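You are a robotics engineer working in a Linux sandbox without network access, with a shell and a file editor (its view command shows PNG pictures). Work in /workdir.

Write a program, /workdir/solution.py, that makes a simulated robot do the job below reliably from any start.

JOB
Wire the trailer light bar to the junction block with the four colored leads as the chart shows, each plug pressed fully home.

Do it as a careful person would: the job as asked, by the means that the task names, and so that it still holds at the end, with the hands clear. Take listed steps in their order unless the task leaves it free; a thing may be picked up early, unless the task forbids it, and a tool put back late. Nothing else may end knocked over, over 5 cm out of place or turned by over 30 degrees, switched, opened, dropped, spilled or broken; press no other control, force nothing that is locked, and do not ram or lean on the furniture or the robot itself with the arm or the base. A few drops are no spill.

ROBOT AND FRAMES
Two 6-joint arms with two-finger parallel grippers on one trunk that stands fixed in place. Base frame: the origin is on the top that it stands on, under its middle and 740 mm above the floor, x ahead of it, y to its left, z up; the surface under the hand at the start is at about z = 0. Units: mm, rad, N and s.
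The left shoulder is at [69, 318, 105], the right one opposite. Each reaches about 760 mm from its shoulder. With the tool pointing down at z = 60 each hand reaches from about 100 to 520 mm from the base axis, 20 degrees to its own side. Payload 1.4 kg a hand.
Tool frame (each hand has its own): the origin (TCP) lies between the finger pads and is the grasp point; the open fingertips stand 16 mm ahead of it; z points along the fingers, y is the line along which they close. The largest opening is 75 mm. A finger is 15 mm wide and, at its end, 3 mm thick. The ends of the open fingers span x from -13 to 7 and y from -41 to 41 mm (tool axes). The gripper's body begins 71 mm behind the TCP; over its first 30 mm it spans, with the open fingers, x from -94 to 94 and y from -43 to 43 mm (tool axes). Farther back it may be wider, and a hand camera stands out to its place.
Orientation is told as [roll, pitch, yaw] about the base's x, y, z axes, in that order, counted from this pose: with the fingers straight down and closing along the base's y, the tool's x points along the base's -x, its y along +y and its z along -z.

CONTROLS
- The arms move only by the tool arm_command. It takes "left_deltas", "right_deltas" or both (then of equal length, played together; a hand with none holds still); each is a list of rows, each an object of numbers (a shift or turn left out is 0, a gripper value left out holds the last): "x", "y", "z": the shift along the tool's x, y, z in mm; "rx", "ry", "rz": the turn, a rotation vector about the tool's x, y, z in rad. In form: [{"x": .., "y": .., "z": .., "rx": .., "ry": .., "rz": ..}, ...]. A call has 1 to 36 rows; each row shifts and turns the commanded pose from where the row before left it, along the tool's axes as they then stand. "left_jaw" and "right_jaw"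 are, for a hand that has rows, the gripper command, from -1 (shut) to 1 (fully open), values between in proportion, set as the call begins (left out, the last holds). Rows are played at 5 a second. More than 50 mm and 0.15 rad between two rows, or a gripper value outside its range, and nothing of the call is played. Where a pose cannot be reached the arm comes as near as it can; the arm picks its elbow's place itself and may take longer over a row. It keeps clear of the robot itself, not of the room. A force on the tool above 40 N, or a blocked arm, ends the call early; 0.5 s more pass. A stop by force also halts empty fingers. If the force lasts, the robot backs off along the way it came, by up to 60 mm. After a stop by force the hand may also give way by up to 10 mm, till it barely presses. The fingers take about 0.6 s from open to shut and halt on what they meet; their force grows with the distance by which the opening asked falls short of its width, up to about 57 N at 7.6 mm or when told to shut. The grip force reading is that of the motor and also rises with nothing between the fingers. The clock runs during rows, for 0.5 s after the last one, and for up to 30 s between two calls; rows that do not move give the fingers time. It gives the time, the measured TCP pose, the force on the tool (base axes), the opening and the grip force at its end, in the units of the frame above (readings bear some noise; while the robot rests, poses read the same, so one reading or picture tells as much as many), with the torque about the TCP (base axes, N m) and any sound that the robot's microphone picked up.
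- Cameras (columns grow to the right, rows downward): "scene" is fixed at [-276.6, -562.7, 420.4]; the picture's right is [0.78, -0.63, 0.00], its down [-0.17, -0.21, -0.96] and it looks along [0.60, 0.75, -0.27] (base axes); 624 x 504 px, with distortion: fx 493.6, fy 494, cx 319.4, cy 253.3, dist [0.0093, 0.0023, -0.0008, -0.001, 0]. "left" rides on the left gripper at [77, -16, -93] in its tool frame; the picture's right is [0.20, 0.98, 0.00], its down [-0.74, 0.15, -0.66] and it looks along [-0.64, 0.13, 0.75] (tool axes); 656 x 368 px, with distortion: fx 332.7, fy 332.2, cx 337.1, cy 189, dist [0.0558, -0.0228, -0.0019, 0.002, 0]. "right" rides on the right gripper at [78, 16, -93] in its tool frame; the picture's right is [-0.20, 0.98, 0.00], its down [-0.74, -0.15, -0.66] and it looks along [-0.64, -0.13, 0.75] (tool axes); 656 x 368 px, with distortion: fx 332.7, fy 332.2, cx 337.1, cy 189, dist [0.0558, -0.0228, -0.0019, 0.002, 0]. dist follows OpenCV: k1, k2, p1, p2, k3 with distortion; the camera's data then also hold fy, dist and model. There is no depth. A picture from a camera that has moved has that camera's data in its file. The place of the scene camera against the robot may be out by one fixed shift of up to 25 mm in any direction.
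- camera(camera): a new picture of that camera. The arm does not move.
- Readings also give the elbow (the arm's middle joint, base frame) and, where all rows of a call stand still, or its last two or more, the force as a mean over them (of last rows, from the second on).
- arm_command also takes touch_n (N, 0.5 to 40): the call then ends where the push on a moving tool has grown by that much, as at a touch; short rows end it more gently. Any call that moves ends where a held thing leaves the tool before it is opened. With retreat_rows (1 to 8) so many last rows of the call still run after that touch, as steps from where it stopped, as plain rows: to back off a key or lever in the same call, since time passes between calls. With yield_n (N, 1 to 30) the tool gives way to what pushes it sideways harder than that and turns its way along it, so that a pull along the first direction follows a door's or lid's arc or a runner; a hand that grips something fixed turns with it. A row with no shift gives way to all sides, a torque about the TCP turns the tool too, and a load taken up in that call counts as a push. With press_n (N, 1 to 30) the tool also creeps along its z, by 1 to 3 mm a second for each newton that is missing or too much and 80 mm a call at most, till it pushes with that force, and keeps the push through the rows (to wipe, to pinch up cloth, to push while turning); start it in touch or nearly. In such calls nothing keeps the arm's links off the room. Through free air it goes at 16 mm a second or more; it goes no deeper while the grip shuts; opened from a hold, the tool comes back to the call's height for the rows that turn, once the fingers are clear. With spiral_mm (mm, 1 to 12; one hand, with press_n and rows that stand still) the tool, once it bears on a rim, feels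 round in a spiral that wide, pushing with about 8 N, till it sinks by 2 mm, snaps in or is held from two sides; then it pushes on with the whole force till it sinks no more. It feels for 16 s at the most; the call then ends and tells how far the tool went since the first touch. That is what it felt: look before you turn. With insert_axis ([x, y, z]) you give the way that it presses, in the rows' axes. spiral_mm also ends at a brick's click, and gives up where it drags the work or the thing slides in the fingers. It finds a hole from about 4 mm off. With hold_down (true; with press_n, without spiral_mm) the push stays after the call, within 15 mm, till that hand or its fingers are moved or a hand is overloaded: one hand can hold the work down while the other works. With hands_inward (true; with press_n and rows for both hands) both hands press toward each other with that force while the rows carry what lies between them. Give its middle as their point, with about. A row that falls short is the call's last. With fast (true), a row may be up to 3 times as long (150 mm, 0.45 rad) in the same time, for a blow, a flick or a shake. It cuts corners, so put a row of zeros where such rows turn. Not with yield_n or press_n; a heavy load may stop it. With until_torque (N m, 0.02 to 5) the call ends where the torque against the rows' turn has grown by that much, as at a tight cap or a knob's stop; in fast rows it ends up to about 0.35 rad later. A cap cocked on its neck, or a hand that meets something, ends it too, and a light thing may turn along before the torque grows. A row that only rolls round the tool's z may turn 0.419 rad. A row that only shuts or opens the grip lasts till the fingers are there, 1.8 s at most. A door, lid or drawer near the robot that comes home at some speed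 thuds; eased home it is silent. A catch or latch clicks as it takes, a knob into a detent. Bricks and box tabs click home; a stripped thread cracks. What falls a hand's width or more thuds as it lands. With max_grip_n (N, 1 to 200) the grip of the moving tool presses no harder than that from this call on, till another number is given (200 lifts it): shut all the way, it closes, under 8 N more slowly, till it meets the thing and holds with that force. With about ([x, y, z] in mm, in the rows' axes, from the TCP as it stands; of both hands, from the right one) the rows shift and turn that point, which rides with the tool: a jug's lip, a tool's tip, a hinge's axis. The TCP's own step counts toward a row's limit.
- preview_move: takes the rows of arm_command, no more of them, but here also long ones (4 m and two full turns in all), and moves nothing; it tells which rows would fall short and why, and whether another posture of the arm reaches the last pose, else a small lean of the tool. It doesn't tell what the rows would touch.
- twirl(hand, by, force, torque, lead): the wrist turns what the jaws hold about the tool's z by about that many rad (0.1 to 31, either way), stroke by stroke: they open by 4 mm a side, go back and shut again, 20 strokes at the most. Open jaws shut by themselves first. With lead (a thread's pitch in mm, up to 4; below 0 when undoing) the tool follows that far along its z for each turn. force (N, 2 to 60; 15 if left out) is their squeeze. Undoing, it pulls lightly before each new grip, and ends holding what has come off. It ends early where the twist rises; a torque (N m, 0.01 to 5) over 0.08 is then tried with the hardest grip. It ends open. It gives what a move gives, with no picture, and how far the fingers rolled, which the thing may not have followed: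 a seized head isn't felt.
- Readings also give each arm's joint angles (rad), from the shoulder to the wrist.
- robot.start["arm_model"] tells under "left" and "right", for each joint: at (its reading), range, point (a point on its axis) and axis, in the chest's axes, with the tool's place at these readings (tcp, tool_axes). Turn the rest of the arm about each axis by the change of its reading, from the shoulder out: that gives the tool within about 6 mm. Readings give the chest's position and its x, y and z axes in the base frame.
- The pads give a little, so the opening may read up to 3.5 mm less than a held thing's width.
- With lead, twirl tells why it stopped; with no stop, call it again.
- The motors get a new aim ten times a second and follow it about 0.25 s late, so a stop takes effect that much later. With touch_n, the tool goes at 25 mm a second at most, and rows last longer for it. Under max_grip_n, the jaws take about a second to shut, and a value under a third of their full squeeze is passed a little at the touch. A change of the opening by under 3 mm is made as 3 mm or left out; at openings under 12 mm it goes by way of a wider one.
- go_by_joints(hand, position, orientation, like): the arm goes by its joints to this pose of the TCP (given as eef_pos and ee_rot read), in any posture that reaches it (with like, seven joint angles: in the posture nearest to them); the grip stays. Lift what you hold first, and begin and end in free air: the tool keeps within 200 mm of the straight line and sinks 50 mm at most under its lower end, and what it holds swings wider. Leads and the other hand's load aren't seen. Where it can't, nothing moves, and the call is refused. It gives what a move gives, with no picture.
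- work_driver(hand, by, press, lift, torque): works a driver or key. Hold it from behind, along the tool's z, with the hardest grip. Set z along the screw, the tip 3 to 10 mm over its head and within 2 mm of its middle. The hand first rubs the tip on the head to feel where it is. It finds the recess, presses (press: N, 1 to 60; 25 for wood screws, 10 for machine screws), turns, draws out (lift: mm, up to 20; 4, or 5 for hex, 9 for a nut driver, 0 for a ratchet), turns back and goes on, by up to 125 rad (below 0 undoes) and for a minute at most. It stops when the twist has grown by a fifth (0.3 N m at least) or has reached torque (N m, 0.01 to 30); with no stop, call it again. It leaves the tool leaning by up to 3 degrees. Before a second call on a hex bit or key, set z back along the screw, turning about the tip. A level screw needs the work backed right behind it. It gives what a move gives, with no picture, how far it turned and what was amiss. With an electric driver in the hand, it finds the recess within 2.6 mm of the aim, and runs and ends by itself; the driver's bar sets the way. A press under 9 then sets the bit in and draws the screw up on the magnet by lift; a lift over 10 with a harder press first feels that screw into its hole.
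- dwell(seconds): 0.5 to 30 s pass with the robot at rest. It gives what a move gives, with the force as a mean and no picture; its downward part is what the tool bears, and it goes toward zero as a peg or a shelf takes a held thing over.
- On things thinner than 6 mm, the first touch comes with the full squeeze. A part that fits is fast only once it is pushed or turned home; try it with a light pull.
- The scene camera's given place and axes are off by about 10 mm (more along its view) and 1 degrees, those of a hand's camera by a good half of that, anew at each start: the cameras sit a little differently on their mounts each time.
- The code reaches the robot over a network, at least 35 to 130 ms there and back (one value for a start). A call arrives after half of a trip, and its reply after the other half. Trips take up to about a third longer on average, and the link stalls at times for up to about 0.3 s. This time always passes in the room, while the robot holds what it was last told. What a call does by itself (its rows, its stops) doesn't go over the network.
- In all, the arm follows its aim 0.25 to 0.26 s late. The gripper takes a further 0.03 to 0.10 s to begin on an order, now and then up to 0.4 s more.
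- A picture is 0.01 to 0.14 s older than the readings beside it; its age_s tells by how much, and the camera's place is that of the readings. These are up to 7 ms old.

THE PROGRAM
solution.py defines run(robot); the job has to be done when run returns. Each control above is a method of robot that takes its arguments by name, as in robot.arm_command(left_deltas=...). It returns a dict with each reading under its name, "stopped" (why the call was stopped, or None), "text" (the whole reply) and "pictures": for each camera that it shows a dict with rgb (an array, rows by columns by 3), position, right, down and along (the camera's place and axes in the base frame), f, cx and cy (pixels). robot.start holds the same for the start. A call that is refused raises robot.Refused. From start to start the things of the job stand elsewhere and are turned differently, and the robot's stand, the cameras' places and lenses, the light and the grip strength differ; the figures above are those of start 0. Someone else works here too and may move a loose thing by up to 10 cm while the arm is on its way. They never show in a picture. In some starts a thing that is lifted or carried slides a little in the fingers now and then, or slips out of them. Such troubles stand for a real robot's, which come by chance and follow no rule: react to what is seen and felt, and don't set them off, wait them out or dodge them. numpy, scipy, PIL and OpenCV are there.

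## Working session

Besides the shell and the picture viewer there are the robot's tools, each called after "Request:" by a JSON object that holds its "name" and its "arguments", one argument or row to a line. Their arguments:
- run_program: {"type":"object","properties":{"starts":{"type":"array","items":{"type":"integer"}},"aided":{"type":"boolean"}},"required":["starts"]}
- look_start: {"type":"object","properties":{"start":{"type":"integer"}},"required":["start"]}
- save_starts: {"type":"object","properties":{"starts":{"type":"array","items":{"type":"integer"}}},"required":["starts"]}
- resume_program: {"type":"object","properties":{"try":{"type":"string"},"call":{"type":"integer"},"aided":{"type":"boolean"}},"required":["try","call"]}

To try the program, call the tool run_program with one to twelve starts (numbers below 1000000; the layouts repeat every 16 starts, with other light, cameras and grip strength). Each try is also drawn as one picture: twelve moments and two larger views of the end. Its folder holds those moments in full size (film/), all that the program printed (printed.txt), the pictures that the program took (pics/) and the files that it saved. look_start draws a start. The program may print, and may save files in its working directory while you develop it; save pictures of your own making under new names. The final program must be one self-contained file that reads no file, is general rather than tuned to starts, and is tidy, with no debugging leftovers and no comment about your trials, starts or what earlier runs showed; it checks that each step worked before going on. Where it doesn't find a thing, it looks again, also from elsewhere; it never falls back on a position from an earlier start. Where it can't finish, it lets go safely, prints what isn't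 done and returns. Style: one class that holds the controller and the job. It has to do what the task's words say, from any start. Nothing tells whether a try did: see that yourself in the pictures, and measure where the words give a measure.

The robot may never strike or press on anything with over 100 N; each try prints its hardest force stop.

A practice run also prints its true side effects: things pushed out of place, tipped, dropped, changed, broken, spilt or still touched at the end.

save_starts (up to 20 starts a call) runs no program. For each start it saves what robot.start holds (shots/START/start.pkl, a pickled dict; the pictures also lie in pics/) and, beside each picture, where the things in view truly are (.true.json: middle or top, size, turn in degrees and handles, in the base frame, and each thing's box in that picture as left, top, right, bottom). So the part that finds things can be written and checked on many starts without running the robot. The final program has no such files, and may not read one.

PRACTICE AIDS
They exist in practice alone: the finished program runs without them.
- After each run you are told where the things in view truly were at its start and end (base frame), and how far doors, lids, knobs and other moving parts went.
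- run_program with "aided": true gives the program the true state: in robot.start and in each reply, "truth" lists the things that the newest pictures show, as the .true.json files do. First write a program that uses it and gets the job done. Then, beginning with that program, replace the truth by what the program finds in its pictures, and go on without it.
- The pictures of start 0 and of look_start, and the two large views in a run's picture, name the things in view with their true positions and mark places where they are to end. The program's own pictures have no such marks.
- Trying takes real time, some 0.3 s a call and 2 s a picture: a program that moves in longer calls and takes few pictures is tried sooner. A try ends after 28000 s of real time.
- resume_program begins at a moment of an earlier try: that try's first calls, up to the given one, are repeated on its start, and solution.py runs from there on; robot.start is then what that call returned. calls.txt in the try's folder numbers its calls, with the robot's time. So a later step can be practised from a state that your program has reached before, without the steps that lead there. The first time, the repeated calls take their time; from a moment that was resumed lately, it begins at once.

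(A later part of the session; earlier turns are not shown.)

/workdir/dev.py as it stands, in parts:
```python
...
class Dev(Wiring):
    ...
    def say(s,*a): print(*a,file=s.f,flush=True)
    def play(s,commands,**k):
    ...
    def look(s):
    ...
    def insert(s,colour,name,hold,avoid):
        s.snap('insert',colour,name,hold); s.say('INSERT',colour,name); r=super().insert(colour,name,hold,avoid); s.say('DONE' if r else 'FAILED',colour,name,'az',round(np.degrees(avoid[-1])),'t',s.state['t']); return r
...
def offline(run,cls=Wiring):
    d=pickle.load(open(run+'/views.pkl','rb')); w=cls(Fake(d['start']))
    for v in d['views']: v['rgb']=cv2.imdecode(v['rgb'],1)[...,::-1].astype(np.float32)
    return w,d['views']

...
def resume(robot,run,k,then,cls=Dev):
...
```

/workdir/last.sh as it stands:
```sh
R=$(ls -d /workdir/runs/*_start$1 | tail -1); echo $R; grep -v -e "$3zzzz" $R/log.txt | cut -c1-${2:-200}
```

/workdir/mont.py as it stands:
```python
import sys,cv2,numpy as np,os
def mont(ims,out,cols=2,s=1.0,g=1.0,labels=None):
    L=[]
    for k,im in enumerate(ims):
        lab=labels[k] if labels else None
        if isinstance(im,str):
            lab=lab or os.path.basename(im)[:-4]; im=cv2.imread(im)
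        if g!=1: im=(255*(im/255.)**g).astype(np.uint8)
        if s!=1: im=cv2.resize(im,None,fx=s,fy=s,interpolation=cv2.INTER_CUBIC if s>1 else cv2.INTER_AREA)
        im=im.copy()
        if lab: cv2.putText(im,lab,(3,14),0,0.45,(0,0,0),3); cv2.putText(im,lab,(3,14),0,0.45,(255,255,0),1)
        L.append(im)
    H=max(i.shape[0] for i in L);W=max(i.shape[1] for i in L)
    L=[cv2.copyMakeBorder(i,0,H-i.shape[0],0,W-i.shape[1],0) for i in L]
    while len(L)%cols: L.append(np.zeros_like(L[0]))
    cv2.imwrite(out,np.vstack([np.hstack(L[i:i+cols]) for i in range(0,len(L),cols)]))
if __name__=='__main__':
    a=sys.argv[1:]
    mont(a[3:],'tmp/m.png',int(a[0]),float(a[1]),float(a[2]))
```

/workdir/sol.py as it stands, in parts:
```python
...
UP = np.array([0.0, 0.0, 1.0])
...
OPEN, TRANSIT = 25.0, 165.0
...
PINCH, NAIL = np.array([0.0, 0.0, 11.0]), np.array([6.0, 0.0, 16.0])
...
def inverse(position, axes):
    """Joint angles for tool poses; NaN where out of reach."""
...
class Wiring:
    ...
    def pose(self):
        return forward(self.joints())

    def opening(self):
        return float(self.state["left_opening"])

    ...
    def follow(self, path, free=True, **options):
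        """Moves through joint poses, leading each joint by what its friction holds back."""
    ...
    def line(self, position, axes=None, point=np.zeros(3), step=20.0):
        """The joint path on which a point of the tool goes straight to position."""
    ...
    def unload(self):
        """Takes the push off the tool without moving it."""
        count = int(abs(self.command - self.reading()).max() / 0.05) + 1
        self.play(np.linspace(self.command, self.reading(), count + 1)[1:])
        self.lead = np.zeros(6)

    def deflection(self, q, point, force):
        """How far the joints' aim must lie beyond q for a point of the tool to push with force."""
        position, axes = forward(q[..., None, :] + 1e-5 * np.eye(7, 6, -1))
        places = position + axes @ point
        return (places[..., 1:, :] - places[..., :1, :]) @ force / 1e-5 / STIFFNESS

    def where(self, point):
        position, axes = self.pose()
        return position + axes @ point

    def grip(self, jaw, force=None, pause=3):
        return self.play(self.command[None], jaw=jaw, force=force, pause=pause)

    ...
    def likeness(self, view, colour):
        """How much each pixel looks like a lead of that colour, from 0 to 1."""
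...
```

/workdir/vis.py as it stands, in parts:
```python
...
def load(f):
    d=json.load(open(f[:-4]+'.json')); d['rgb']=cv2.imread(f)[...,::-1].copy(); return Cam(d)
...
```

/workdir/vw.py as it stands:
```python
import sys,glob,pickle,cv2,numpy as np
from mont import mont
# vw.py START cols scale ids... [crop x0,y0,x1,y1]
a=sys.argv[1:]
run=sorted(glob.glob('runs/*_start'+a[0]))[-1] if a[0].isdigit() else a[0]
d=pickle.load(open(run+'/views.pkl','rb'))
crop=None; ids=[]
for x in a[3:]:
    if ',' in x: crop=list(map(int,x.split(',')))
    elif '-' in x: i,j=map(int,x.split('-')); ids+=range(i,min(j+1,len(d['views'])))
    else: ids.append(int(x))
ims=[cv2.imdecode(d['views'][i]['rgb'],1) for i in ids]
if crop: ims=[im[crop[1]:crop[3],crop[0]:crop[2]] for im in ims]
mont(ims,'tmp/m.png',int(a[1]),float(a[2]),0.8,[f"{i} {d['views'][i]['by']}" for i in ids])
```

View /workdir/tmp/m.png

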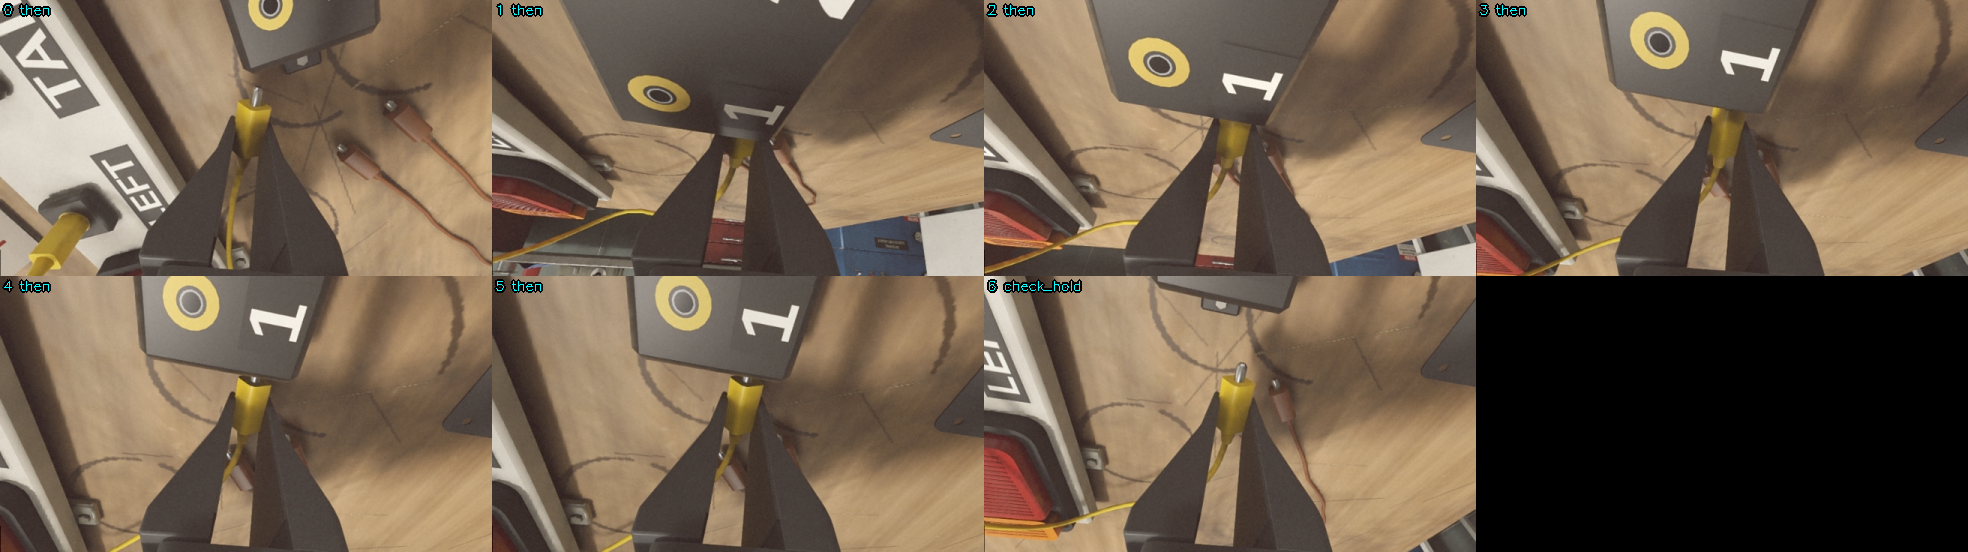

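```bash
cd /workdir; grep SNAP runs/018_start17/log.txt | head -30 | tr '\n' ';'; cat > solution.py <<'EOF'
import sys; sys.path.insert(0,'/workdir')
from dev import *
def then(w,colour,hold):
    axes=w.pose()[1]; place=w.where(PINCH)-33*UP
    w.follow(w.line(place+10*UP,axes,PINCH)); w.follow(w.line(place-3*UP,axes,PINCH,step=6),free=False)
    floor=w.where(PINCH); w.say('floor',floor)
    for up,force in ((4.5,200),(3,200),(4.5,25),(6,200)):
        w.grip(OPEN,pause=1)
        w.follow(w.line(np.r_[place[:2],floor[2]+up],axes,PINCH,step=2))
        w.grip(0,force=force,pause=4); w.look()
        goal=inverse(np.r_[place[:2],floor[2]]-axes@PINCH,axes)
        for f in (6,12,18,24,30):
            w.play(np.linspace(w.command,goal-w.offset+f*w.deflection(goal,PINCH,-UP),3)[1:]); w.say('  up',up,'grip',force,'f',f,'dz',round(w.where(PINCH)[2]-floor[2],1),'o',w.opening())
        w.look()
        w.unload()
def run(robot): resume(robot,'018_start17',4,then)
EOF
```

```text
SNAP 0 call 14 connect ['yellow', 'LEFT'];SNAP 1 call 26 stand_up ['yellow'];SNAP 2 call 33 insert ['yellow', 'LEFT'];SNAP 3 call 45 connect ['yellow', '3'];SNAP 4 call 56 stand_up ['yellow'];SNAP 5 call 64 connect ['yellow', '3'];SNAP 6 call 75 stand_up ['yellow'];SNAP 7 call 83 connect ['yellow', '3'];SNAP 8 call 94 stand_up ['yellow'];SNAP 9 call 101 insert ['yellow', '3'];SNAP 10 call 116 connect ['brown', '2'];SNAP 11 call 127 stand_up ['brown'];SNAP 12 call 134 insert ['brown', '2'];SNAP 13 call 146 connect ['brown', 'TAIL'];SNAP 14 call 161 stand_up ['brown'];SNAP 15 call 168 lay_down ['brown'];SNAP 16 call 172 connect ['brown', 'TAIL'];SNAP 17 call 192 connect ['brown', 'TAIL'];SNAP 18 call 204 connect ['green', 'RIGHT'];SNAP 19 call 216 stand_up ['green'];SNAP 20 call 223 insert ['green', 'RIGHT'];SNAP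 21 call 236 connect ['green', '4'];SNAP 22 call 247 stand_up ['green'];SNAP 23 call 255 connect ['green', '4'];SNAP 24 call 271 stand_up ['green'];SNAP 25 call 279 connect ['green', '4'];SNAP 26 call 297 stand_up ['green'];SNAP 27 call 305 connect ['white', 'GROUND'];SNAP 28 call 316 stand_up ['white'];SNAP 29 call 323 insert ['white', 'GROUND'];
```

Request:
{"name": "resume_program", "arguments": {
  "try": "018_start17",
  "call": 56,
  "aided": true
}}

```text
start 17: the program ran to its end; ended at 153 s after 46 calls; force stops 0; side effects: bar lead yellow a is still touched; picture: runs/020_start17/film.png
truly, at the start (base frame, mm): white lamp lead middle [191.0, -41.0, 4.0]; white bullet plug middle [145.0, 84.0, 7.0], turned 14.0 degrees; white bullet plug middle [187.0, 91.0, 7.0], turned 18.0 degrees; brown lamp lead middle [132.0, 559.0, 3.0]; brown bullet plug middle [186.0, 438.0, 7.0], turned -176.0 degrees; brown bullet plug middle [221.0, 461.0, 7.0], turned 75.0 degrees; yellow lamp lead middle [287.0, 560.0, 3.0]; yellow bullet plug middle [264.0, 429.0, 7.0], turned 126.0 degrees; yellow bullet plug middle [306.0, 429.0, 7.0], turned 152.0 degrees; green lamp lead middle [258.0, -29.0, 3.0]
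truly, at the end (base frame, mm): white lamp lead middle [191.0, -41.0, 4.0]; white bullet plug middle [145.0, 84.0, 7.0], turned 14.0 degrees; white bullet plug middle [187.0, 91.0, 7.0], turned 18.0 degrees; brown lamp lead middle [132.0, 559.0, 3.0]; brown bullet plug middle [186.0, 438.0, 7.0], turned -176.0 degrees; brown bullet plug middle [221.0, 461.0, 7.0], turned -58.0 degrees; yellow lamp lead middle [369.0, 510.0, 57.0]; yellow bullet plug middle [288.0, 392.0, 8.0], turned 151.0 degrees; yellow bullet plug middle [416.0, 420.0, 54.0], turned -110.0 degrees; green lamp lead middle [258.0, -29.0, 3.0]; light bar chart middle [596.0, 253.0, 133.0], turned -91.0 degrees
```

```bash
cd /workdir; sh last.sh 17 200; python vw.py 17 4 1.4 0-7 220,60,460,260
```

```text
/workdir/runs/020_start17
   . 2 then<resume t 107.7 p [310.  395.7  26.8] lag [-6. 10.  7. -9. -1. -5.] F [0.7, -0.2, 2.1] o 16.6 16.3 
   . 3 then<resume t 108.9 p [310.7 396.6  16.4] lag [ -5.  12.  17. -20.   8.  -1.] F [1.0, 0.8, 5.7] o 16.6 15.7 
floor [309.628 394.645   5.676]
   . 1 grip<then t 110.0 p [313.1 395.3  16.8] lag [ -5.  12.  18. -15.  22.  -2.] F [2.2, 0.1, 5.0] o 25.3 0.1 
   . 3 then<resume t 111.2 p [312.9 396.2  21.2] lag [ -5. -13.  -4.   4.  12.  -2.] F [0.1, -0.5, -1.5] o 25.5 0.1 
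   . 1 grip<then t 113.0 p [313.  396.7  21.1] lag [ -5. -13.  -4.   6.  10.  -1.] F [0.2, 0.1, -0.4] o 16.1 59.0 
  LOOK 0 then
   . 2 then<resume t 114.0 p [314.8 398.7  20.2] lag [  1.  21.  28. -55.  24.  -5.] F [1.0, 0.7, 7.9] o 16.1 58.6 
  up 4.5 grip 200 f 6 dz 3.7 o 16.1
   . 2 then<resume t 115.0 p [314.6 398.5  19.8] lag [  -2.   38.   39. -102.   44.   -5.] F [1.3, 2.0, 15.0] o 16.1 59.5 
  up 4.5 grip 200 f 12 dz 3.3 o 16.1
   . 2 then<resume t 116.0 p [314.3 399.3  19. ] lag [   0.   57.   47. -145.   67.   -5.] F [1.0, 1.5, 20.2] o 16.1 58.6 
  up 4.5 grip 200 f 18 dz 2.5 o 16.1
   . 2 then<resume t 117.0 p [314.4 399.   18.9] lag [  -2.   76.   58. -192.   90.   -5.] F [1.4, 1.9, 28.2] o 16.1 59.1 
  up 4.5 grip 200 f 24 dz 2.5 o 16.1
   . 2 then<resume t 117.9 p [312.5 398.6  17.7] lag [  -1.   91.   65. -241.  113.   -4.] F [1.5, 0.1, 32.3] o 16.1 59.4 
  up 4.5 grip 200 f 30 dz 1.2 o 16.1
  LOOK 1 then
   . 5 unload<then t 119.6 p [313.9 397.3  19.9] lag [ 1.  4.  3. -4. 12. -2.] F [-0.8, -0.5, 2.3] o 16.1 59.4 
   . 1 grip<then t 120.8 p [313.6 397.1  19.6] lag [ 0.  5.  1. -3. 11. -2.] F [1.8, 1.0, 0.8] o 25.1 0.1 
   . 2 then<resume t 121.7 p [310.7 396.   19.2] lag [ 0. -1.  8.  5. 11. -5.] F [1.4, -0.7, 0.6] o 25.1 0.1 
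   . 1 grip<then t 123.5 p [310.8 395.6  19.1] lag [-2. -1.  8.  5.  9. -5.] F [-0.2, -0.1, 1.1] o 16.1 59.3 
  LOOK 2 then
   . 2 then<resume t 124.5 p [311.7 397.3  18.7] lag [ -0.  22.  18. -55.  22.   1.] F [0.0, 0.4, 6.8] o 16.1 58.9 
  up 3 grip 200 f 6 dz 2.3 o 16.1
   . 2 then<resume t 125.5 p [311.4 397.8  18.6] lag [  -1.   40.   29. -102.   42.    2.] F [0.0, 2.4, 13.9] o 16.1 59.0 
  up 3 grip 200 f 12 dz 2.1 o 16.1
   . 2 then<resume t 126.5 p [311.2 398.2  18.5] lag [   1.   58.   40. -149.   66.    1.] F [0.7, 1.2, 19.3] o 16.1 58.8 
  up 3 grip 200 f 18 dz 2.0 o 16.1
   . 2 then<resume t 127.5 p [310.8 398.4  18.2] lag [   0.   75.   52. -198.   88.    1.] F [1.1, 1.2, 25.9] o 16.1 59.3 
  up 3 grip 200 f 24 dz 1.8 o 16.1
   . 2 then<resume t 128.4 p [310.4 398.5  17.3] lag [   1.   88.   65. -248.  111.    1.] F [-1.1, 0.3, 30.8] o 16.1 59.2 
  up 3 grip 200 f 30 dz 0.8 o 16.1
  LOOK 3 then
   . 5 unload<then t 130.1 p [310.6 396.3  19.4] lag [ 0.  8. -4. -3. 12. -3.] F [-2.3, -1.2, 1.0] o 16.1 58.9 
   . 1 grip<then t 131.2 p [310.5 396.5  19.3] lag [ 0.  8. -3. -3. 11. -4.] F [-0.7, -0.8, 0.3] o 25.1 0.1 
   . 1 then<resume t 132.0 p [310.8 396.1  20.7] lag [ -1. -10. -10.   5.  -0.  -4.] F [-0.6, 0.1, -0.7] o 25.1 0.0 
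   . 1 grip<then t 134.0 p [310.8 396.4  22.1] lag [ 0. -8. -7.  0.  0. -3.] F [0.4, 0.3, 0.0] o 16.1 22.7 
  LOOK 4 then
   . 2 then<resume t 135.0 p [312.1 397.9  21. ] lag [  1.  26.  23. -61.  22.   3.] F [0.6, 0.8, 10.0] o 16.1 22.2 
  up 4.5 grip 25 f 6 dz 4.6 o 16.1
   . 2 then<resume t 136.0 p [312.1 398.4  21.1] lag [  -0.   43.   37. -110.   41.    2.] F [-0.9, -0.6, 14.3] o 16.1 22.7 
  up 4.5 grip 25 f 12 dz 4.7 o 16.1
   . 2 then<resume t 137.6 p [314.  399.1  15.7] lag [  -2.   52.   40. -134.   64.   -3.] F [1.6, 1.8, 19.3] o 13.3 22.8 
  up 4.5 grip 25 f 18 dz -0.8 o 13.3
   . 2 then<resume t 138.6 p [313.7 400.2  15.6] lag [   1.   70.   52. -181.   86.   -3.] F [1.1, -0.3, 23.6] o 13.3 22.1 
  up 4.5 grip 25 f 24 dz -0.9 o 13.3
   . 2 then<resume t 139.6 p [313.3 400.2  15.6] lag [   0.   88.   63. -230.  109.   -3.] F [0.5, 0.7, 29.2] o 13.3 22.3 
  up 4.5 grip 25 f 30 dz -0.9 o 13.3
  LOOK 5 then
   . 5 unload<then t 141.2 p [313.6 397.1  16.5] lag [-3.  2. -2. -3. 12. -3.] F [0.9, 0.3, -0.1] o 13.3 21.9 
   . 1 grip<then t 142.6 p [313.7 397.8  17.2] lag [-2.  2.  2. -7.  9. -3.] F [-1.1, 0.6, -0.1] o 25.3 0.1 
   . 4 then<resume t 143.9 p [313.  395.9  23.2] lag [ -5. -15.  -0.   0.   2.  -5.] F [-0.6, -0.4, -1.8] o 25.3 0.0 
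   . 1 grip<then t 145.7 p [313.1 395.8  23.8] lag [ -5. -16.   2.  -3.   2.  -5.] F [0.7, 0.2, 0.3] o 13.3 59.2 
  LOOK 6 then
   . 2 then<resume t 146.8 p [314.  397.1  22.8] lag [  0.  20.  36. -72.  31.   2.] F [2.0, 2.1, 10.6] o 13.3 59.3 
  up 6 grip 200 f 6 dz 6.4 o 13.3
   . 2 then<resume t 147.8 p [314.  397.4  23. ] lag [  -0.   38.   48. -121.   53.    1.] F [1.4, 1.5, 17.6] o 13.3 59.5 
  up 6 grip 200 f 12 dz 6.5 o 13.3
   . 2 then<resume t 148.7 p [313.4 398.3  22.6] lag [   3.   56.   58. -167.   76.    1.] F [1.8, 1.7, 23.6] o 13.3 59.6 
  up 6 grip 200 f 18 dz 6.1 o 13.3
   . 2 then<resume t 149.7 p [312.2 397.2  22.2] lag [   0.   75.   66. -216.   98.    0.] F [2.3, 0.7, 28.0] o 13.3 59.0 
  up 6 grip 200 f 24 dz 5.8 o 13.3
   . 2 then<resume t 150.8 p [311.9 396.9  21.6] lag [  -0.   94.   74. -261.  122.   -1.] F [3.6, 2.2, 34.2] o 13.3 59.0 
  up 6 grip 200 f 30 dz 5.1 o 13.3
  LOOK 7 then
   . 6 unload<then t 152.6 p [313.6 394.7  23.6] lag [-2.  3.  3. -4. 14. -3.] F [-0.3, 1.5, 1.3] o 13.3 58.8 
real time 46 calls 76 band [6.335 9.444 9.459 4.89  8.767 5.811]
```

View /workdir/tmp/m.png

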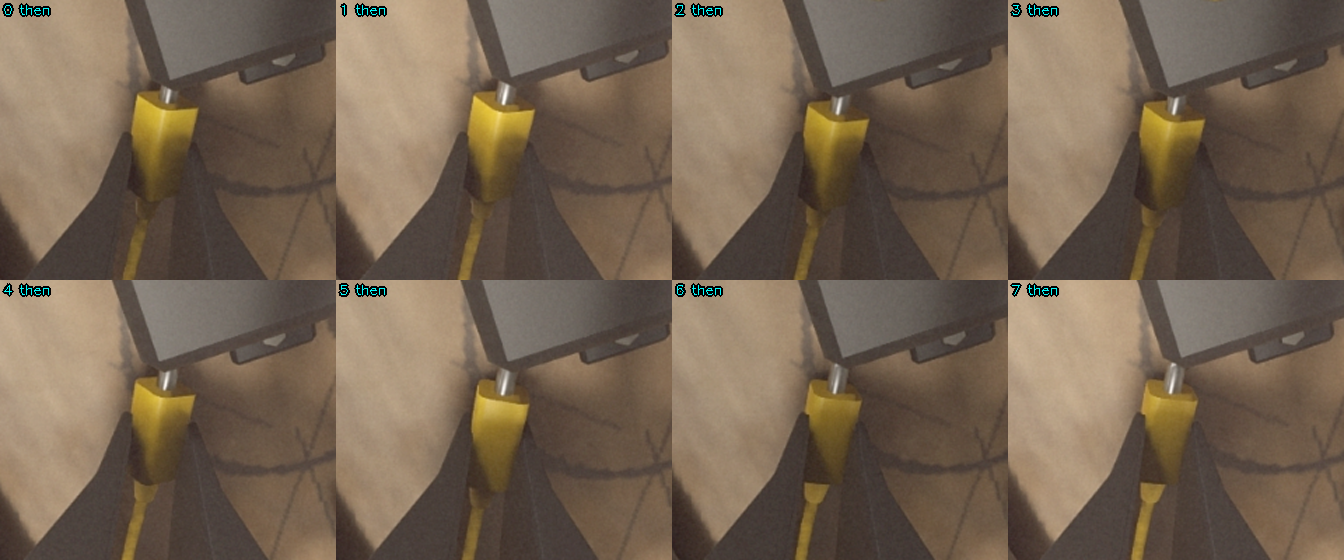

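```bash
cd /workdir; for s in 16 17 19; do echo == $s; grep -B7 "not where it was" runs/018_start$s/log.txt | grep -v "^   \." | cut -c1-200; done
```

```text
== 16
  LOOK 25 view_of
PICK brown [-143.  111.    7.] 197 cost 0.3 angle 61 lean -9
  LOOK 26 pick
  find 26 brown  [] truth [([-142, 107, 9], 90), ([-2, 23, 54], 0)]
  confirm 26 [109. 382.   8.] [110. 379.   8.] 0.39
TROUBLE the brown plug is not where it was
--
  LOOK 27 view_of
PICK brown [-141.  111.    7.] 196 cost 0.8 angle 61 lean -9
  LOOK 28 pick
  find 28 brown  [] truth [([-142, 107, 9], 90), ([-2, 23, 54], 0)]
  confirm 28 [111. 382.   8.] [109. 379.   8.] 0.4
TROUBLE the brown plug is not where it was
--
  LOOK 29 view_of
PICK brown [-141.  111.    7.] 197 cost 1.3 angle 61 lean -9
  LOOK 30 pick
  find 30 brown  [] truth [([-142, 107, 9], 90), ([-2, 23, 54], 0)]
  confirm 30 [111. 382.   8.] [109. 379.   8.] 0.4
TROUBLE the brown plug is not where it was
--
  LOOK 50 view_of
PICK white [-324.  122.    7.] 190 cost 0.6 angle 79 lean 0
  LOOK 51 pick
  find 51 white  [] truth [([157, -48, 54], 0), ([-49, -117, 7], 90)]
  confirm 51 [-72. 395.   8.] [-71. 389.   8.] 0.16
TROUBLE the white plug is not where it was
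--
  LOOK 52 view_of
PICK white [-177. -178.    8.] 199 cost 0.5 angle 61 lean 0
  LOOK 53 pick
  find 53 white  [] truth [([157, -48, 54], 0), ([-49, -117, 7], 90)]
  confirm 53 [72. 94.  8.] [71. 93.  8.] 0.13
TROUBLE the white plug is not where it was
--
  LOOK 54 view_of
PICK white [-259.  173.    7.] 160 cost 1.3 angle 90 lean -9
  LOOK 55 pick
  find 55 white  [] truth [([157, -48, 54], 0), ([-49, -117, 7], 90)]
  confirm 55 [ -6. 445.   8.] [ -4. 445.   8.] 0.11
TROUBLE the white plug is not where it was
== 17
  confirm 95 [425. 260.  32.] [427. 261.  32.] 0.21
  confirm 95 [377.  85.  33.] [376.  85.  33.] 0.54
PICK white [ 136. -117.   32.] 252 cost 1.0 angle 90 lean 0
  LOOK 96 pick
  find 96 white True [(0.7, [160, -105, 32], 193)] truth [([157, -51, 55], 2), ([-36, -108, 10], 80)]
  confirm 96 [420. 154.  32.] [422. 150.  32.] 0.3
TROUBLE the white plug is not where it was
== 19
  LOOK 51 view_of
PICK white [-275.  172.    7.] 243 cost 0.0 angle 61 lean 0
  LOOK 52 pick
  find 52 white  [] truth [([-75, -176, 7], 90)]
  confirm 52 [-17. 440.  11.] [-13. 440.  11.] 0.16
TROUBLE the white plug is not where it was
--
  confirm 59 [396.  83.  36.] [400.  87.  36.] 0.47
  confirm 59 [354.  80.  36.] [364.  79.  36.] 0.57
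PICK white [ 106. -108.   32.] 234 cost 1.3 angle 90 lean -9
  LOOK 60 pick
  find 60 white True [(0.72, [133, -90, 33], 250), (0.67, [144, -121, 32], 165)] truth [([157, -50, 54], 1), ([-66, -128, 8], 87)]
  confirm 60 [364. 161.  35.] [362. 166.  35.] 0.38
TROUBLE the white plug is not where it was
```

```bash
cd /workdir; python vw.py runs/018_start16 3 1.0 25 26 49 50 52 54; cp tmp/m.png tmp/m1.png;  python vw.py runs/018_start19 3 1.0 50 51 58 59 60 61
```

```text
(no output)
```

View /workdir/tmp/m1.png

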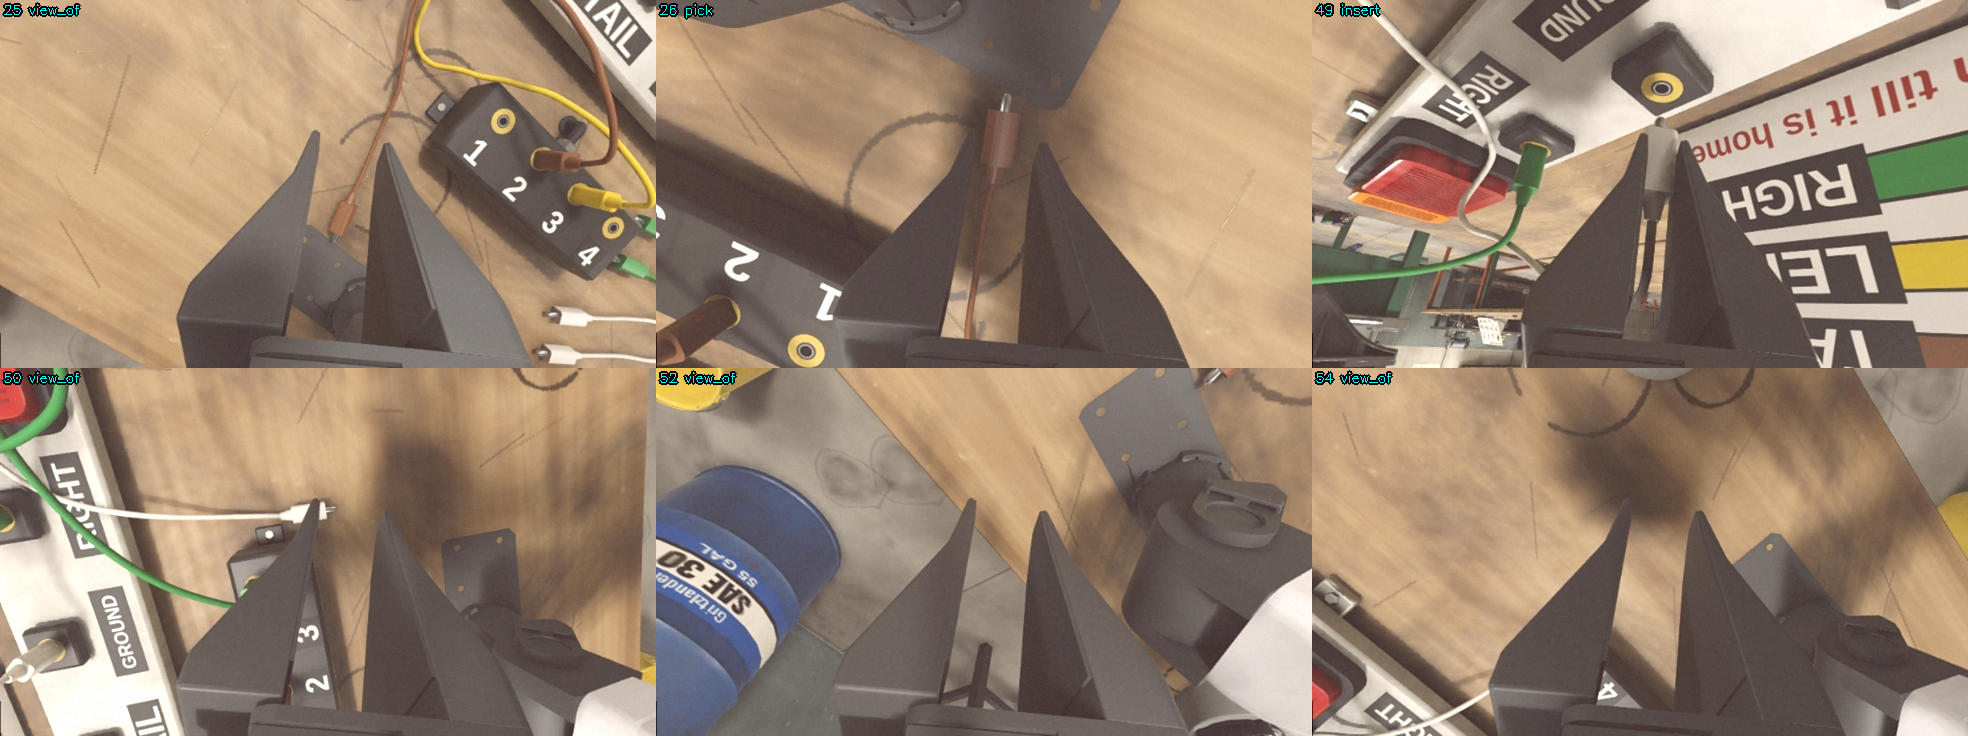

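View /workdir/tmp/m.png

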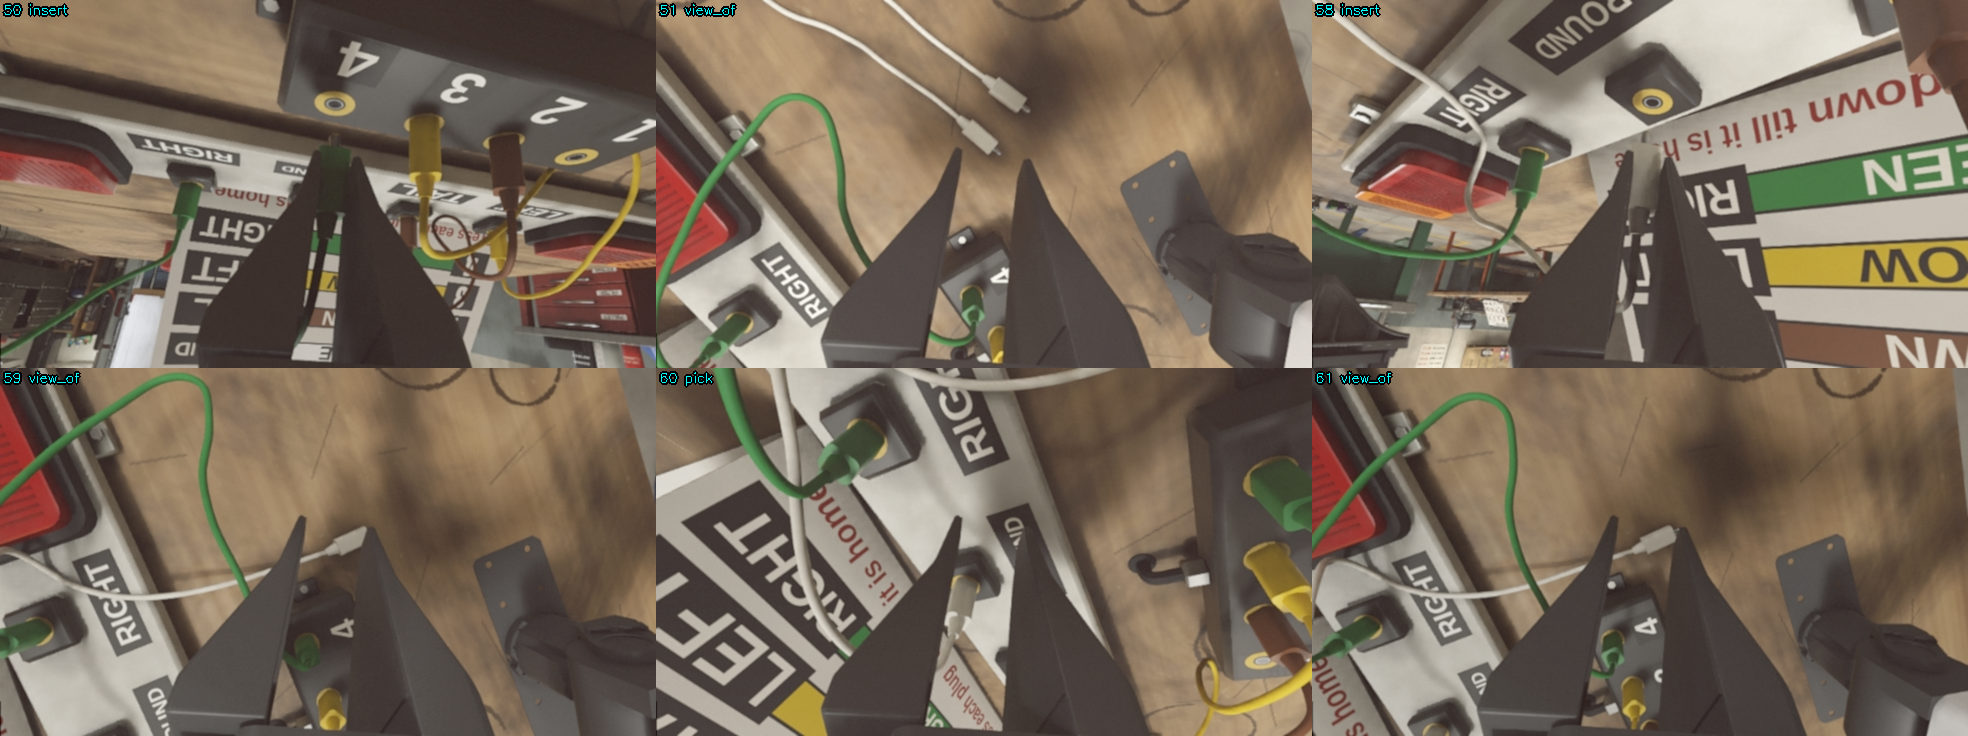

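```bash
cd /workdir; cat t7.py; cat > t11.py <<'EOF'
from dev import *
w,V=offline('runs/018_start16')
d=pickle.load(open('runs/018_start16/views.pkl','rb')); st=pickle.loads(d['snaps'][0]['state']); w.__dict__.update(st)
print(np.exp(w.bench))
for i,pts in ((26,[(345,140),(345,120),(380,150),(310,110),(340,250),(450,200)]),(25,[(343,215),(360,170),(250,150)])):
    im=cv2.GaussianBlur(V[i]['rgb'],(0,0),1.2)
    for x,y in pts:
        l=np.log(im[y,x]+1)-w.bench; print(i,(x,y),im[y,x].round(),'red %.2f warm %.2f light %.2f'%(l[0]-l[1],l[1]-l[2],l[1]),w.likeness(V[i],'brown')[y,x])
EOF
python t11.py
```

```text
from dev import *
from mont import mont
C=pickle.load(open('tmp/cal.pkl','rb')); good=[];bad=[];miss=[];T=0;n=0
def crop(w,v,c,d,txt):
    cam=w.camera(v); im=v['rgb'][...,::-1].astype(np.uint8); px=w.project(c,cam); M=np.array([[2,0,80-2*px[0]],[0,2,80-2*px[1]]]); im=cv2.warpAffine(im,M,(160,160))
    if d is not None:
        for part in PLUG: cv2.polylines(im,[cv2.convexHull(((w.project(c+part@w.lying(d).T,cam)-px)*2+80).astype(np.int32))],True,(255,0,255))
    cv2.putText(im,txt,(2,12),0,.4,(255,255,0)); return im
for run in C:
    w,V=offline(run); w.offset,w.mount,w.fixture=C[run]; f=w.fixture[0]; sh=f-[259.5,270 if f[1]>245 else 220,0]; w.learn_bench(V)
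    TR={(t['name'].split()[0],tuple(t['centre'])) for v in V for t in v['truth'] if 'plug' in t['name']}
    for k,v in enumerate(V):
        for col in CHART:
            t0=time.time(); P=w.find_plugs(v,col); T+=time.time()-t0;n+=1; tr=[np.array(c)+sh for nme,c in TR if nme==col]
            for o,c,d in P:
                e=min((c-t for t in tr),key=np.linalg.norm); okd=np.sin(d)*np.sign(f[1]-c[1])>0.6
                (good if np.linalg.norm(e)<7 and okd else bad).append((o,col,e,crop(w,v,c,d,f'{run[-2:]}.{k} {col[:2]} {o:.2f}')))
            for t in tr:
                cam=w.camera(v); px=w.project(t+np.array([[0,a,0] for a in(-25,0,25)]),cam)
                if w.in_picture(px,8).all() and not sample(w.finger_mask(v,8)|w.solid_mask(v,SOLIDS),px).any() and unit(t-cam[0])[2]<-.55 and all(np.linalg.norm(c-t)>7 for o,c,d in P): miss.append(crop(w,v,t,None,f'{run[-2:]}.{k} miss {col[:2]}'))
print('time',T/n,len(good),len(bad),len(miss))
for col in CHART:
    G=[g for g in good if g[1]==col]; print(col,len(G),np.percentile([g[0] for g in G],[0,5,25,50,90]),np.std([g[2] for g in G],0),'bad',np.sort([g[0] for g in bad if g[1]==col])[::-1][:12])
mont([g[3] for g in sorted(bad,key=lambda g:-g[0])[:36]]+[g[3] for g in sorted(good,key=lambda g:g[0])[:24]]+miss[:24],'tmp/m.png',12)
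[164. 127.  92.]
26 (345, 140) [116.  87.  74.] red 0.03 warm -0.16 light -0.36 0.336033
26 (345, 120) [105.  75.  62.] red 0.08 warm -0.13 light -0.51 0.83738
26 (380, 150) [77. 59. 50.] red 0.01 warm -0.15 light -0.75 0.0
26 (310, 110) [82. 63. 54.] red 0.00 warm -0.16 light -0.68 0.0
26 (340, 250) [86. 63. 50.] red 0.04 warm -0.08 light -0.68 0.0
26 (450, 200) [160. 125.  92.] red -0.01 warm -0.02 light -0.01 0.0
25 (343, 215) [154. 100.  70.] red 0.18 warm 0.03 light -0.23 1.0
25 (360, 170) [132.  95.  69.] red 0.07 warm -0.00 light -0.28 0.14113343
25 (250, 150) [207. 168. 122.] red -0.05 warm -0.01 light 0.28 0.0
```

```bash
cd /workdir; grep -h -E "out of reach|stopped" runs/018_start1?/log.txt | grep -v "left the tool" | sed 's/lag \[[^]]*\]//' | cut -c1-330; grep -h -m3 -o "left joints allow.*" runs/018_start17/calls.txt | head -3; head -c 600 runs/018_start17/calls.txt
```

```text
   . 15 stand_up<stand_up t 305.9 p [296.5 217.   59.8]  F [-0.7, 2.2, 4.1] o 17.0 2.0 ['stopped in row 2 (left hand): the force on the tool passed its limit at 46 N (the readings are from after the stop); the commanded pose is now the measured one']
   . 9 lay_down<lay_down t 315.5 p [254.7 241.6  85.5]  F [2.4, -1.2, 3.1] o 13.1 59.3 ["left hand out of reach, approached as far as the arm can: row 9 (row 9: the arm would meet the robot's body; short by 3.0 mm and 0.017 rad)", 'stopped in row 9 (left hand): the arm was blocked; the commanded pose is now the measured one']
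   . 13 travel<view_of t 318.9 p [241.6 242.2 133.7]  F [0.3, -0.8, -1.1] o 25.1 0.2 ['left hand out of reach, approached as far as the arm can: row 3 (row 3: joint 4 at its end (1 is at the shoulder); short by 14.0 mm and 0.087 rad)']
   . 27 travel<view_of t 326.2 p [288.3 244.4 173.2]  F [-0.9, 1.2, -0.9] o 25.1 0.0 ['left hand out of reach, approached as far as the arm can: row 3 (row 3: joint 4 at its end (1 is at the shoulder); short by 4.0 mm and 0.052 rad)']
   . 20 travel<pick t 393.8 p [258.9 244.7 173. ]  F [-0.4, 0.7, 0.2] o 25.1 0.0 ['left hand out of reach, approached as far as the arm can: row 19 (row 19: joint 4 at its end (1 is at the shoulder); short by 3.0 mm and 0.052 rad)']
TROUBLE the arm was stopped on its way
   . 3 press<press t 379.0 p [411.  127.6  69. ]  F [2.4, -0.6, 5.1] o 13.0 55.8 ['heard: snap', 'stopped in row 3 (left hand): the force on the tool passed its limit at 40 N (the readings are from after the stop); the commanded pose is now the measured one']
1 4.6 s arm_command
2 4.7 s camera
3 6.2 s arm_command
4 6.3 s camera
5 9.6 s arm_command
6 9.7 s camera
7 12.8 s arm_command
8 12.9 s camera
9 16.0 s arm_command
10 16.1 s camera
11 21.0 s arm_command
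12 21.1 s camera
13 25.4 s arm_command
14 25.4 s camera
15 36.9 s arm_command
16 37.0 s camera
17 46.2 s arm_command
18 48.2 s arm_command
19 48.3 s camera
20 50.1 s arm_command
21 50.1 s camera
22 51.9 s arm_command
23 53.3 s arm_command
24 55.8 s arm_command
25 57.2 s arm_command
26 57.3 s camera
27 60.9 s arm_command
28 62.7 s arm_command
29 66.2 s arm_command
30 67.6 s arm_command
31 68.6 s 
```

```bash
cd /workdir; awk '/SNAP 14 /,/SNAP 18 /' runs/018_start17/log.txt | sed 's/lag \[[^]]*\]//'| cut -c1-250; python vw.py runs/018_start17 4 0.75 36-43
```

```text
SNAP 14 call 161 stand_up ['brown']
   . 25 travel<carry t 303.2 p [289.5 204.3  56.4]  F [2.3, 18.6, 25.6] o 15.9 16.1 
   . 1 stand_up<stand_up t 305.0 p [289.6 205.7  55.1]  F [-2.8, 15.6, 34.3] o 17.7 6.8 
   . 15 stand_up<stand_up t 305.9 p [296.5 217.   59.8]  F [-0.7, 2.2, 4.1] o 17.0 2.0 ['stopped in row 2 (left hand): the force on the tool passed its limit at 46 N (the readings are from after the stop); the commanded pose is now the measured one']
   . 1 grip<stand_up t 307.2 p [299.9 212.1  60.9]  F [-0.1, 2.8, 1.4] o 13.1 58.9 
   . 1 unload<stand_up t 308.0 p [300.2 210.4  60.8]  F [-0.2, 2.6, 0.8] o 13.1 59.0 
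   . 7 stand_up<stand_up t 310.0 p [307.9 198.2  97.1]  F [0.0, 5.7, -1.2] o 13.1 58.9 
  LOOK 39 check_hold
  HOLD 39 [ 2.4 -0.5 39.5] 18 edge 0.32 c [-4.1 -0.5 19. ] tilt 21 truth [17.9  1.1  5.6] 120
TROUBLE the brown plug does not sit well in the fingers
SNAP 15 call 168 lay_down ['brown']
   . 11 travel<carry t 313.1 p [243.2 225.6  85.8]  F [20.8, 13.0, 8.2] o 13.1 58.6 
   . 9 lay_down<lay_down t 315.5 p [254.7 241.6  85.5]  F [2.4, -1.2, 3.1] o 13.1 59.3 ["left hand out of reach, approached as far as the arm can: row 9 (row 9: the arm would meet the robot's body; short by 3.0 mm and 0.017 rad)", 'stopped in row 9 (
   . 1 unload<let_go t 316.3 p [255.6 239.2  84.5]  F [2.3, 0.2, 2.9] o 13.1 59.1 
   . 1 grip<let_go t 317.6 p [250.9 239.2  82.3]  F [1.9, 0.5, 2.6] o 25.3 1.8 
LAID brown [-100.  -20.    9.] 100
SNAP 16 call 172 connect ['brown', 'TAIL']
   . 13 travel<view_of t 318.9 p [241.6 242.2 133.7]  F [0.3, -0.8, -1.1] o 25.1 0.2 ['left hand out of reach, approached as far as the arm can: row 3 (row 3: joint 4 at its end (1 is at the shoulder); short by 14.0 mm and 0.087 rad)']
   . 8 travel<view_of t 322.7 p [287.1 231.1 148.9]  F [-0.6, 0.2, 0.4] o 25.1 0.1 
  LOOK 40 view_of
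  find 40 brown True [] truth [([-2, 23, 55], 0), ([-19, -17, 88], 119)]
   . 27 travel<view_of t 326.2 p [288.3 244.4 173.2]  F [-0.9, 1.2, -0.9] o 25.1 0.0 ['left hand out of reach, approached as far as the arm can: row 3 (row 3: joint 4 at its end (1 is at the shoulder); short by 4.0 mm and 0.052 rad)']
   . 6 travel<view_of t 328.2 p [283.1  80.2 157.1]  F [0.8, -1.8, 0.8] o 25.1 0.0 
  LOOK 41 view_of
  find 41 brown True [] truth [([-2, 23, 55], 0), ([-19, -17, 88], 119)]
   . 11 travel<view_of t 332.6 p [295.5 402.7 151.3]  F [-0.4, -1.0, 0.5] o 25.1 0.0 
  LOOK 42 view_of
  find 42 brown True [] truth [([-2, 23, 55], 0), ([-19, -17, 88], 119)]
   . 10 travel<view_of t 337.2 p [101.4 484.4 165.6]  F [2.2, -1.2, 1.3] o 25.1 0.1 
  LOOK 43 view_of
  find 43 brown True [(0.81, [111, 276, 59], 140)] truth [([-2, 23, 55], 0), ([-19, -17, 88], 119)]
  confirm 43 [396. 547.  58.] [393. 549.  58.] 0.57
PICK brown [111. 276.  59.] 140 cost 1.1 angle 79 lean 9
   . 12 travel<pick t 343.8 p [402.5 536.5 113.4]  F [1.4, 0.2, 1.8] o 25.1 0.0 
  LOOK 44 pick
  find 44 brown True [(0.69, [146, 301, 59], 198)] truth [([-2, 23, 55], 0), ([-19, -17, 88], 119)]
  confirm 44 [396. 547.  58.] [393. 550.  58.] 0.45
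   . 2 pick<pick t 346.3 p [397.3 540.8  90.8]  F [1.2, -0.4, 0.2] o 25.1 0.0 
  LOOK 45 pick
  find 45 brown True [] truth [([-2, 23, 55], 0), ([-19, -17, 88], 119)]
  confirm 45 [393. 550.  58.] [390. 552.  58.] 0.39
   . 1 pick<pick t 348.8 p [396.  542.1  81.4]  F [0.7, 0.5, 1.0] o 25.1 0.0 
   . 3 pick<pick t 350.0 p [394.3 541.7  69.4]  F [3.0, -1.6, 7.3] o 25.1 0.1 
   . 1 grip<pick t 356.6 p [392.9 541.7  70. ]  F [1.5, -2.5, 7.1] o 19.6 13.8 
   . 3 pick<pick t 357.8 p [395.1 543.3 112.7]  F [3.0, 1.0, 0.6] o 0.0 1.9 
TROUBLE the brown plug was missed
   . 1 unload<let_go t 358.7 p [394.5 541.4 113.4]  F [-2.0, -0.9, -1.1] o 0.0 1.9 
   . 1 grip<let_go t 360.0 p [395.2 541.2 114.6]  F [-1.8, -1.5, -1.4] o 25.1 0.1 
SNAP 17 call 192 connect ['brown', 'TAIL']
   . 13 travel<view_of t 363.4 p [234.5 385.4 192.8]  F [0.7, 1.3, 0.8] o 25.1 0.0 
  LOOK 46 view_of
  find 46 brown True [] truth [([-2, 23, 55], 0), ([-19, -17, 88], 119)]
   . 5 travel<view_of t 366.8 p [294.6 430.9 160.6]  F [0.1, -0.6, 2.5] o 25.1 0.2 
  LOOK 47 view_of
  find 47 brown True [(0.77, [125, 247, 59], 328), (0.67, [140, 222, 58], 315)] truth [([-2, 23, 55], 0), ([-19, -17, 88], 119)]
  confirm 47 [410. 519.  58.] [407. 514.  58.] 0.42
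  confirm 47 [425. 494.  57.] [427. 491.  57.] 0.43
   . 27 travel<view_of t 381.3 p [194.6 432.9 169. ]  F [1.4, 0.4, -0.5] o 25.1 0.2 
  LOOK 48 view_of
  find 48 brown True [] truth [([-2, 23, 55], 0), ([-19, -17, 88], 119)]
   . 7 travel<view_of t 385.6 p [311.2 323.  153.3]  F [-0.2, 1.4, 1.6] o 25.1 0.0 
  LOOK 49 view_of
  find 49 brown True [(0.83, [-32, -32, 47], 143)] truth [([-2, 23, 55], 0), ([-19, -17, 88], 119)]
  confirm 49 [253. 239.  47.] [261. 239.  47.] 0.55
PICK brown [-32. -32.  47.] 143 cost 2.24 angle 79 lean 17
   . 20 travel<pick t 393.8 p [258.9 244.7 173. ]  F [-0.4, 0.7, 0.2] o 25.1 0.0 ['left hand out of reach, approached as far as the arm can: row 19 (row 19: joint 4 at its end (1 is at the shoulder); short by 3.0 mm and 0.052 rad)']
TROUBLE the arm was stopped on its way
   . 1 unload<let_go t 394.6 p [258.9 244.7 173.1]  F [-0.9, 0.7, -0.7] o 25.1 0.0 
   . 1 grip<let_go t 395.8 p [259.1 244.7 173.3]  F [0.2, 0.6, -0.2] o 25.1 0.0 
SNAP 18 call 204 connect ['green', 'RIGHT']
```

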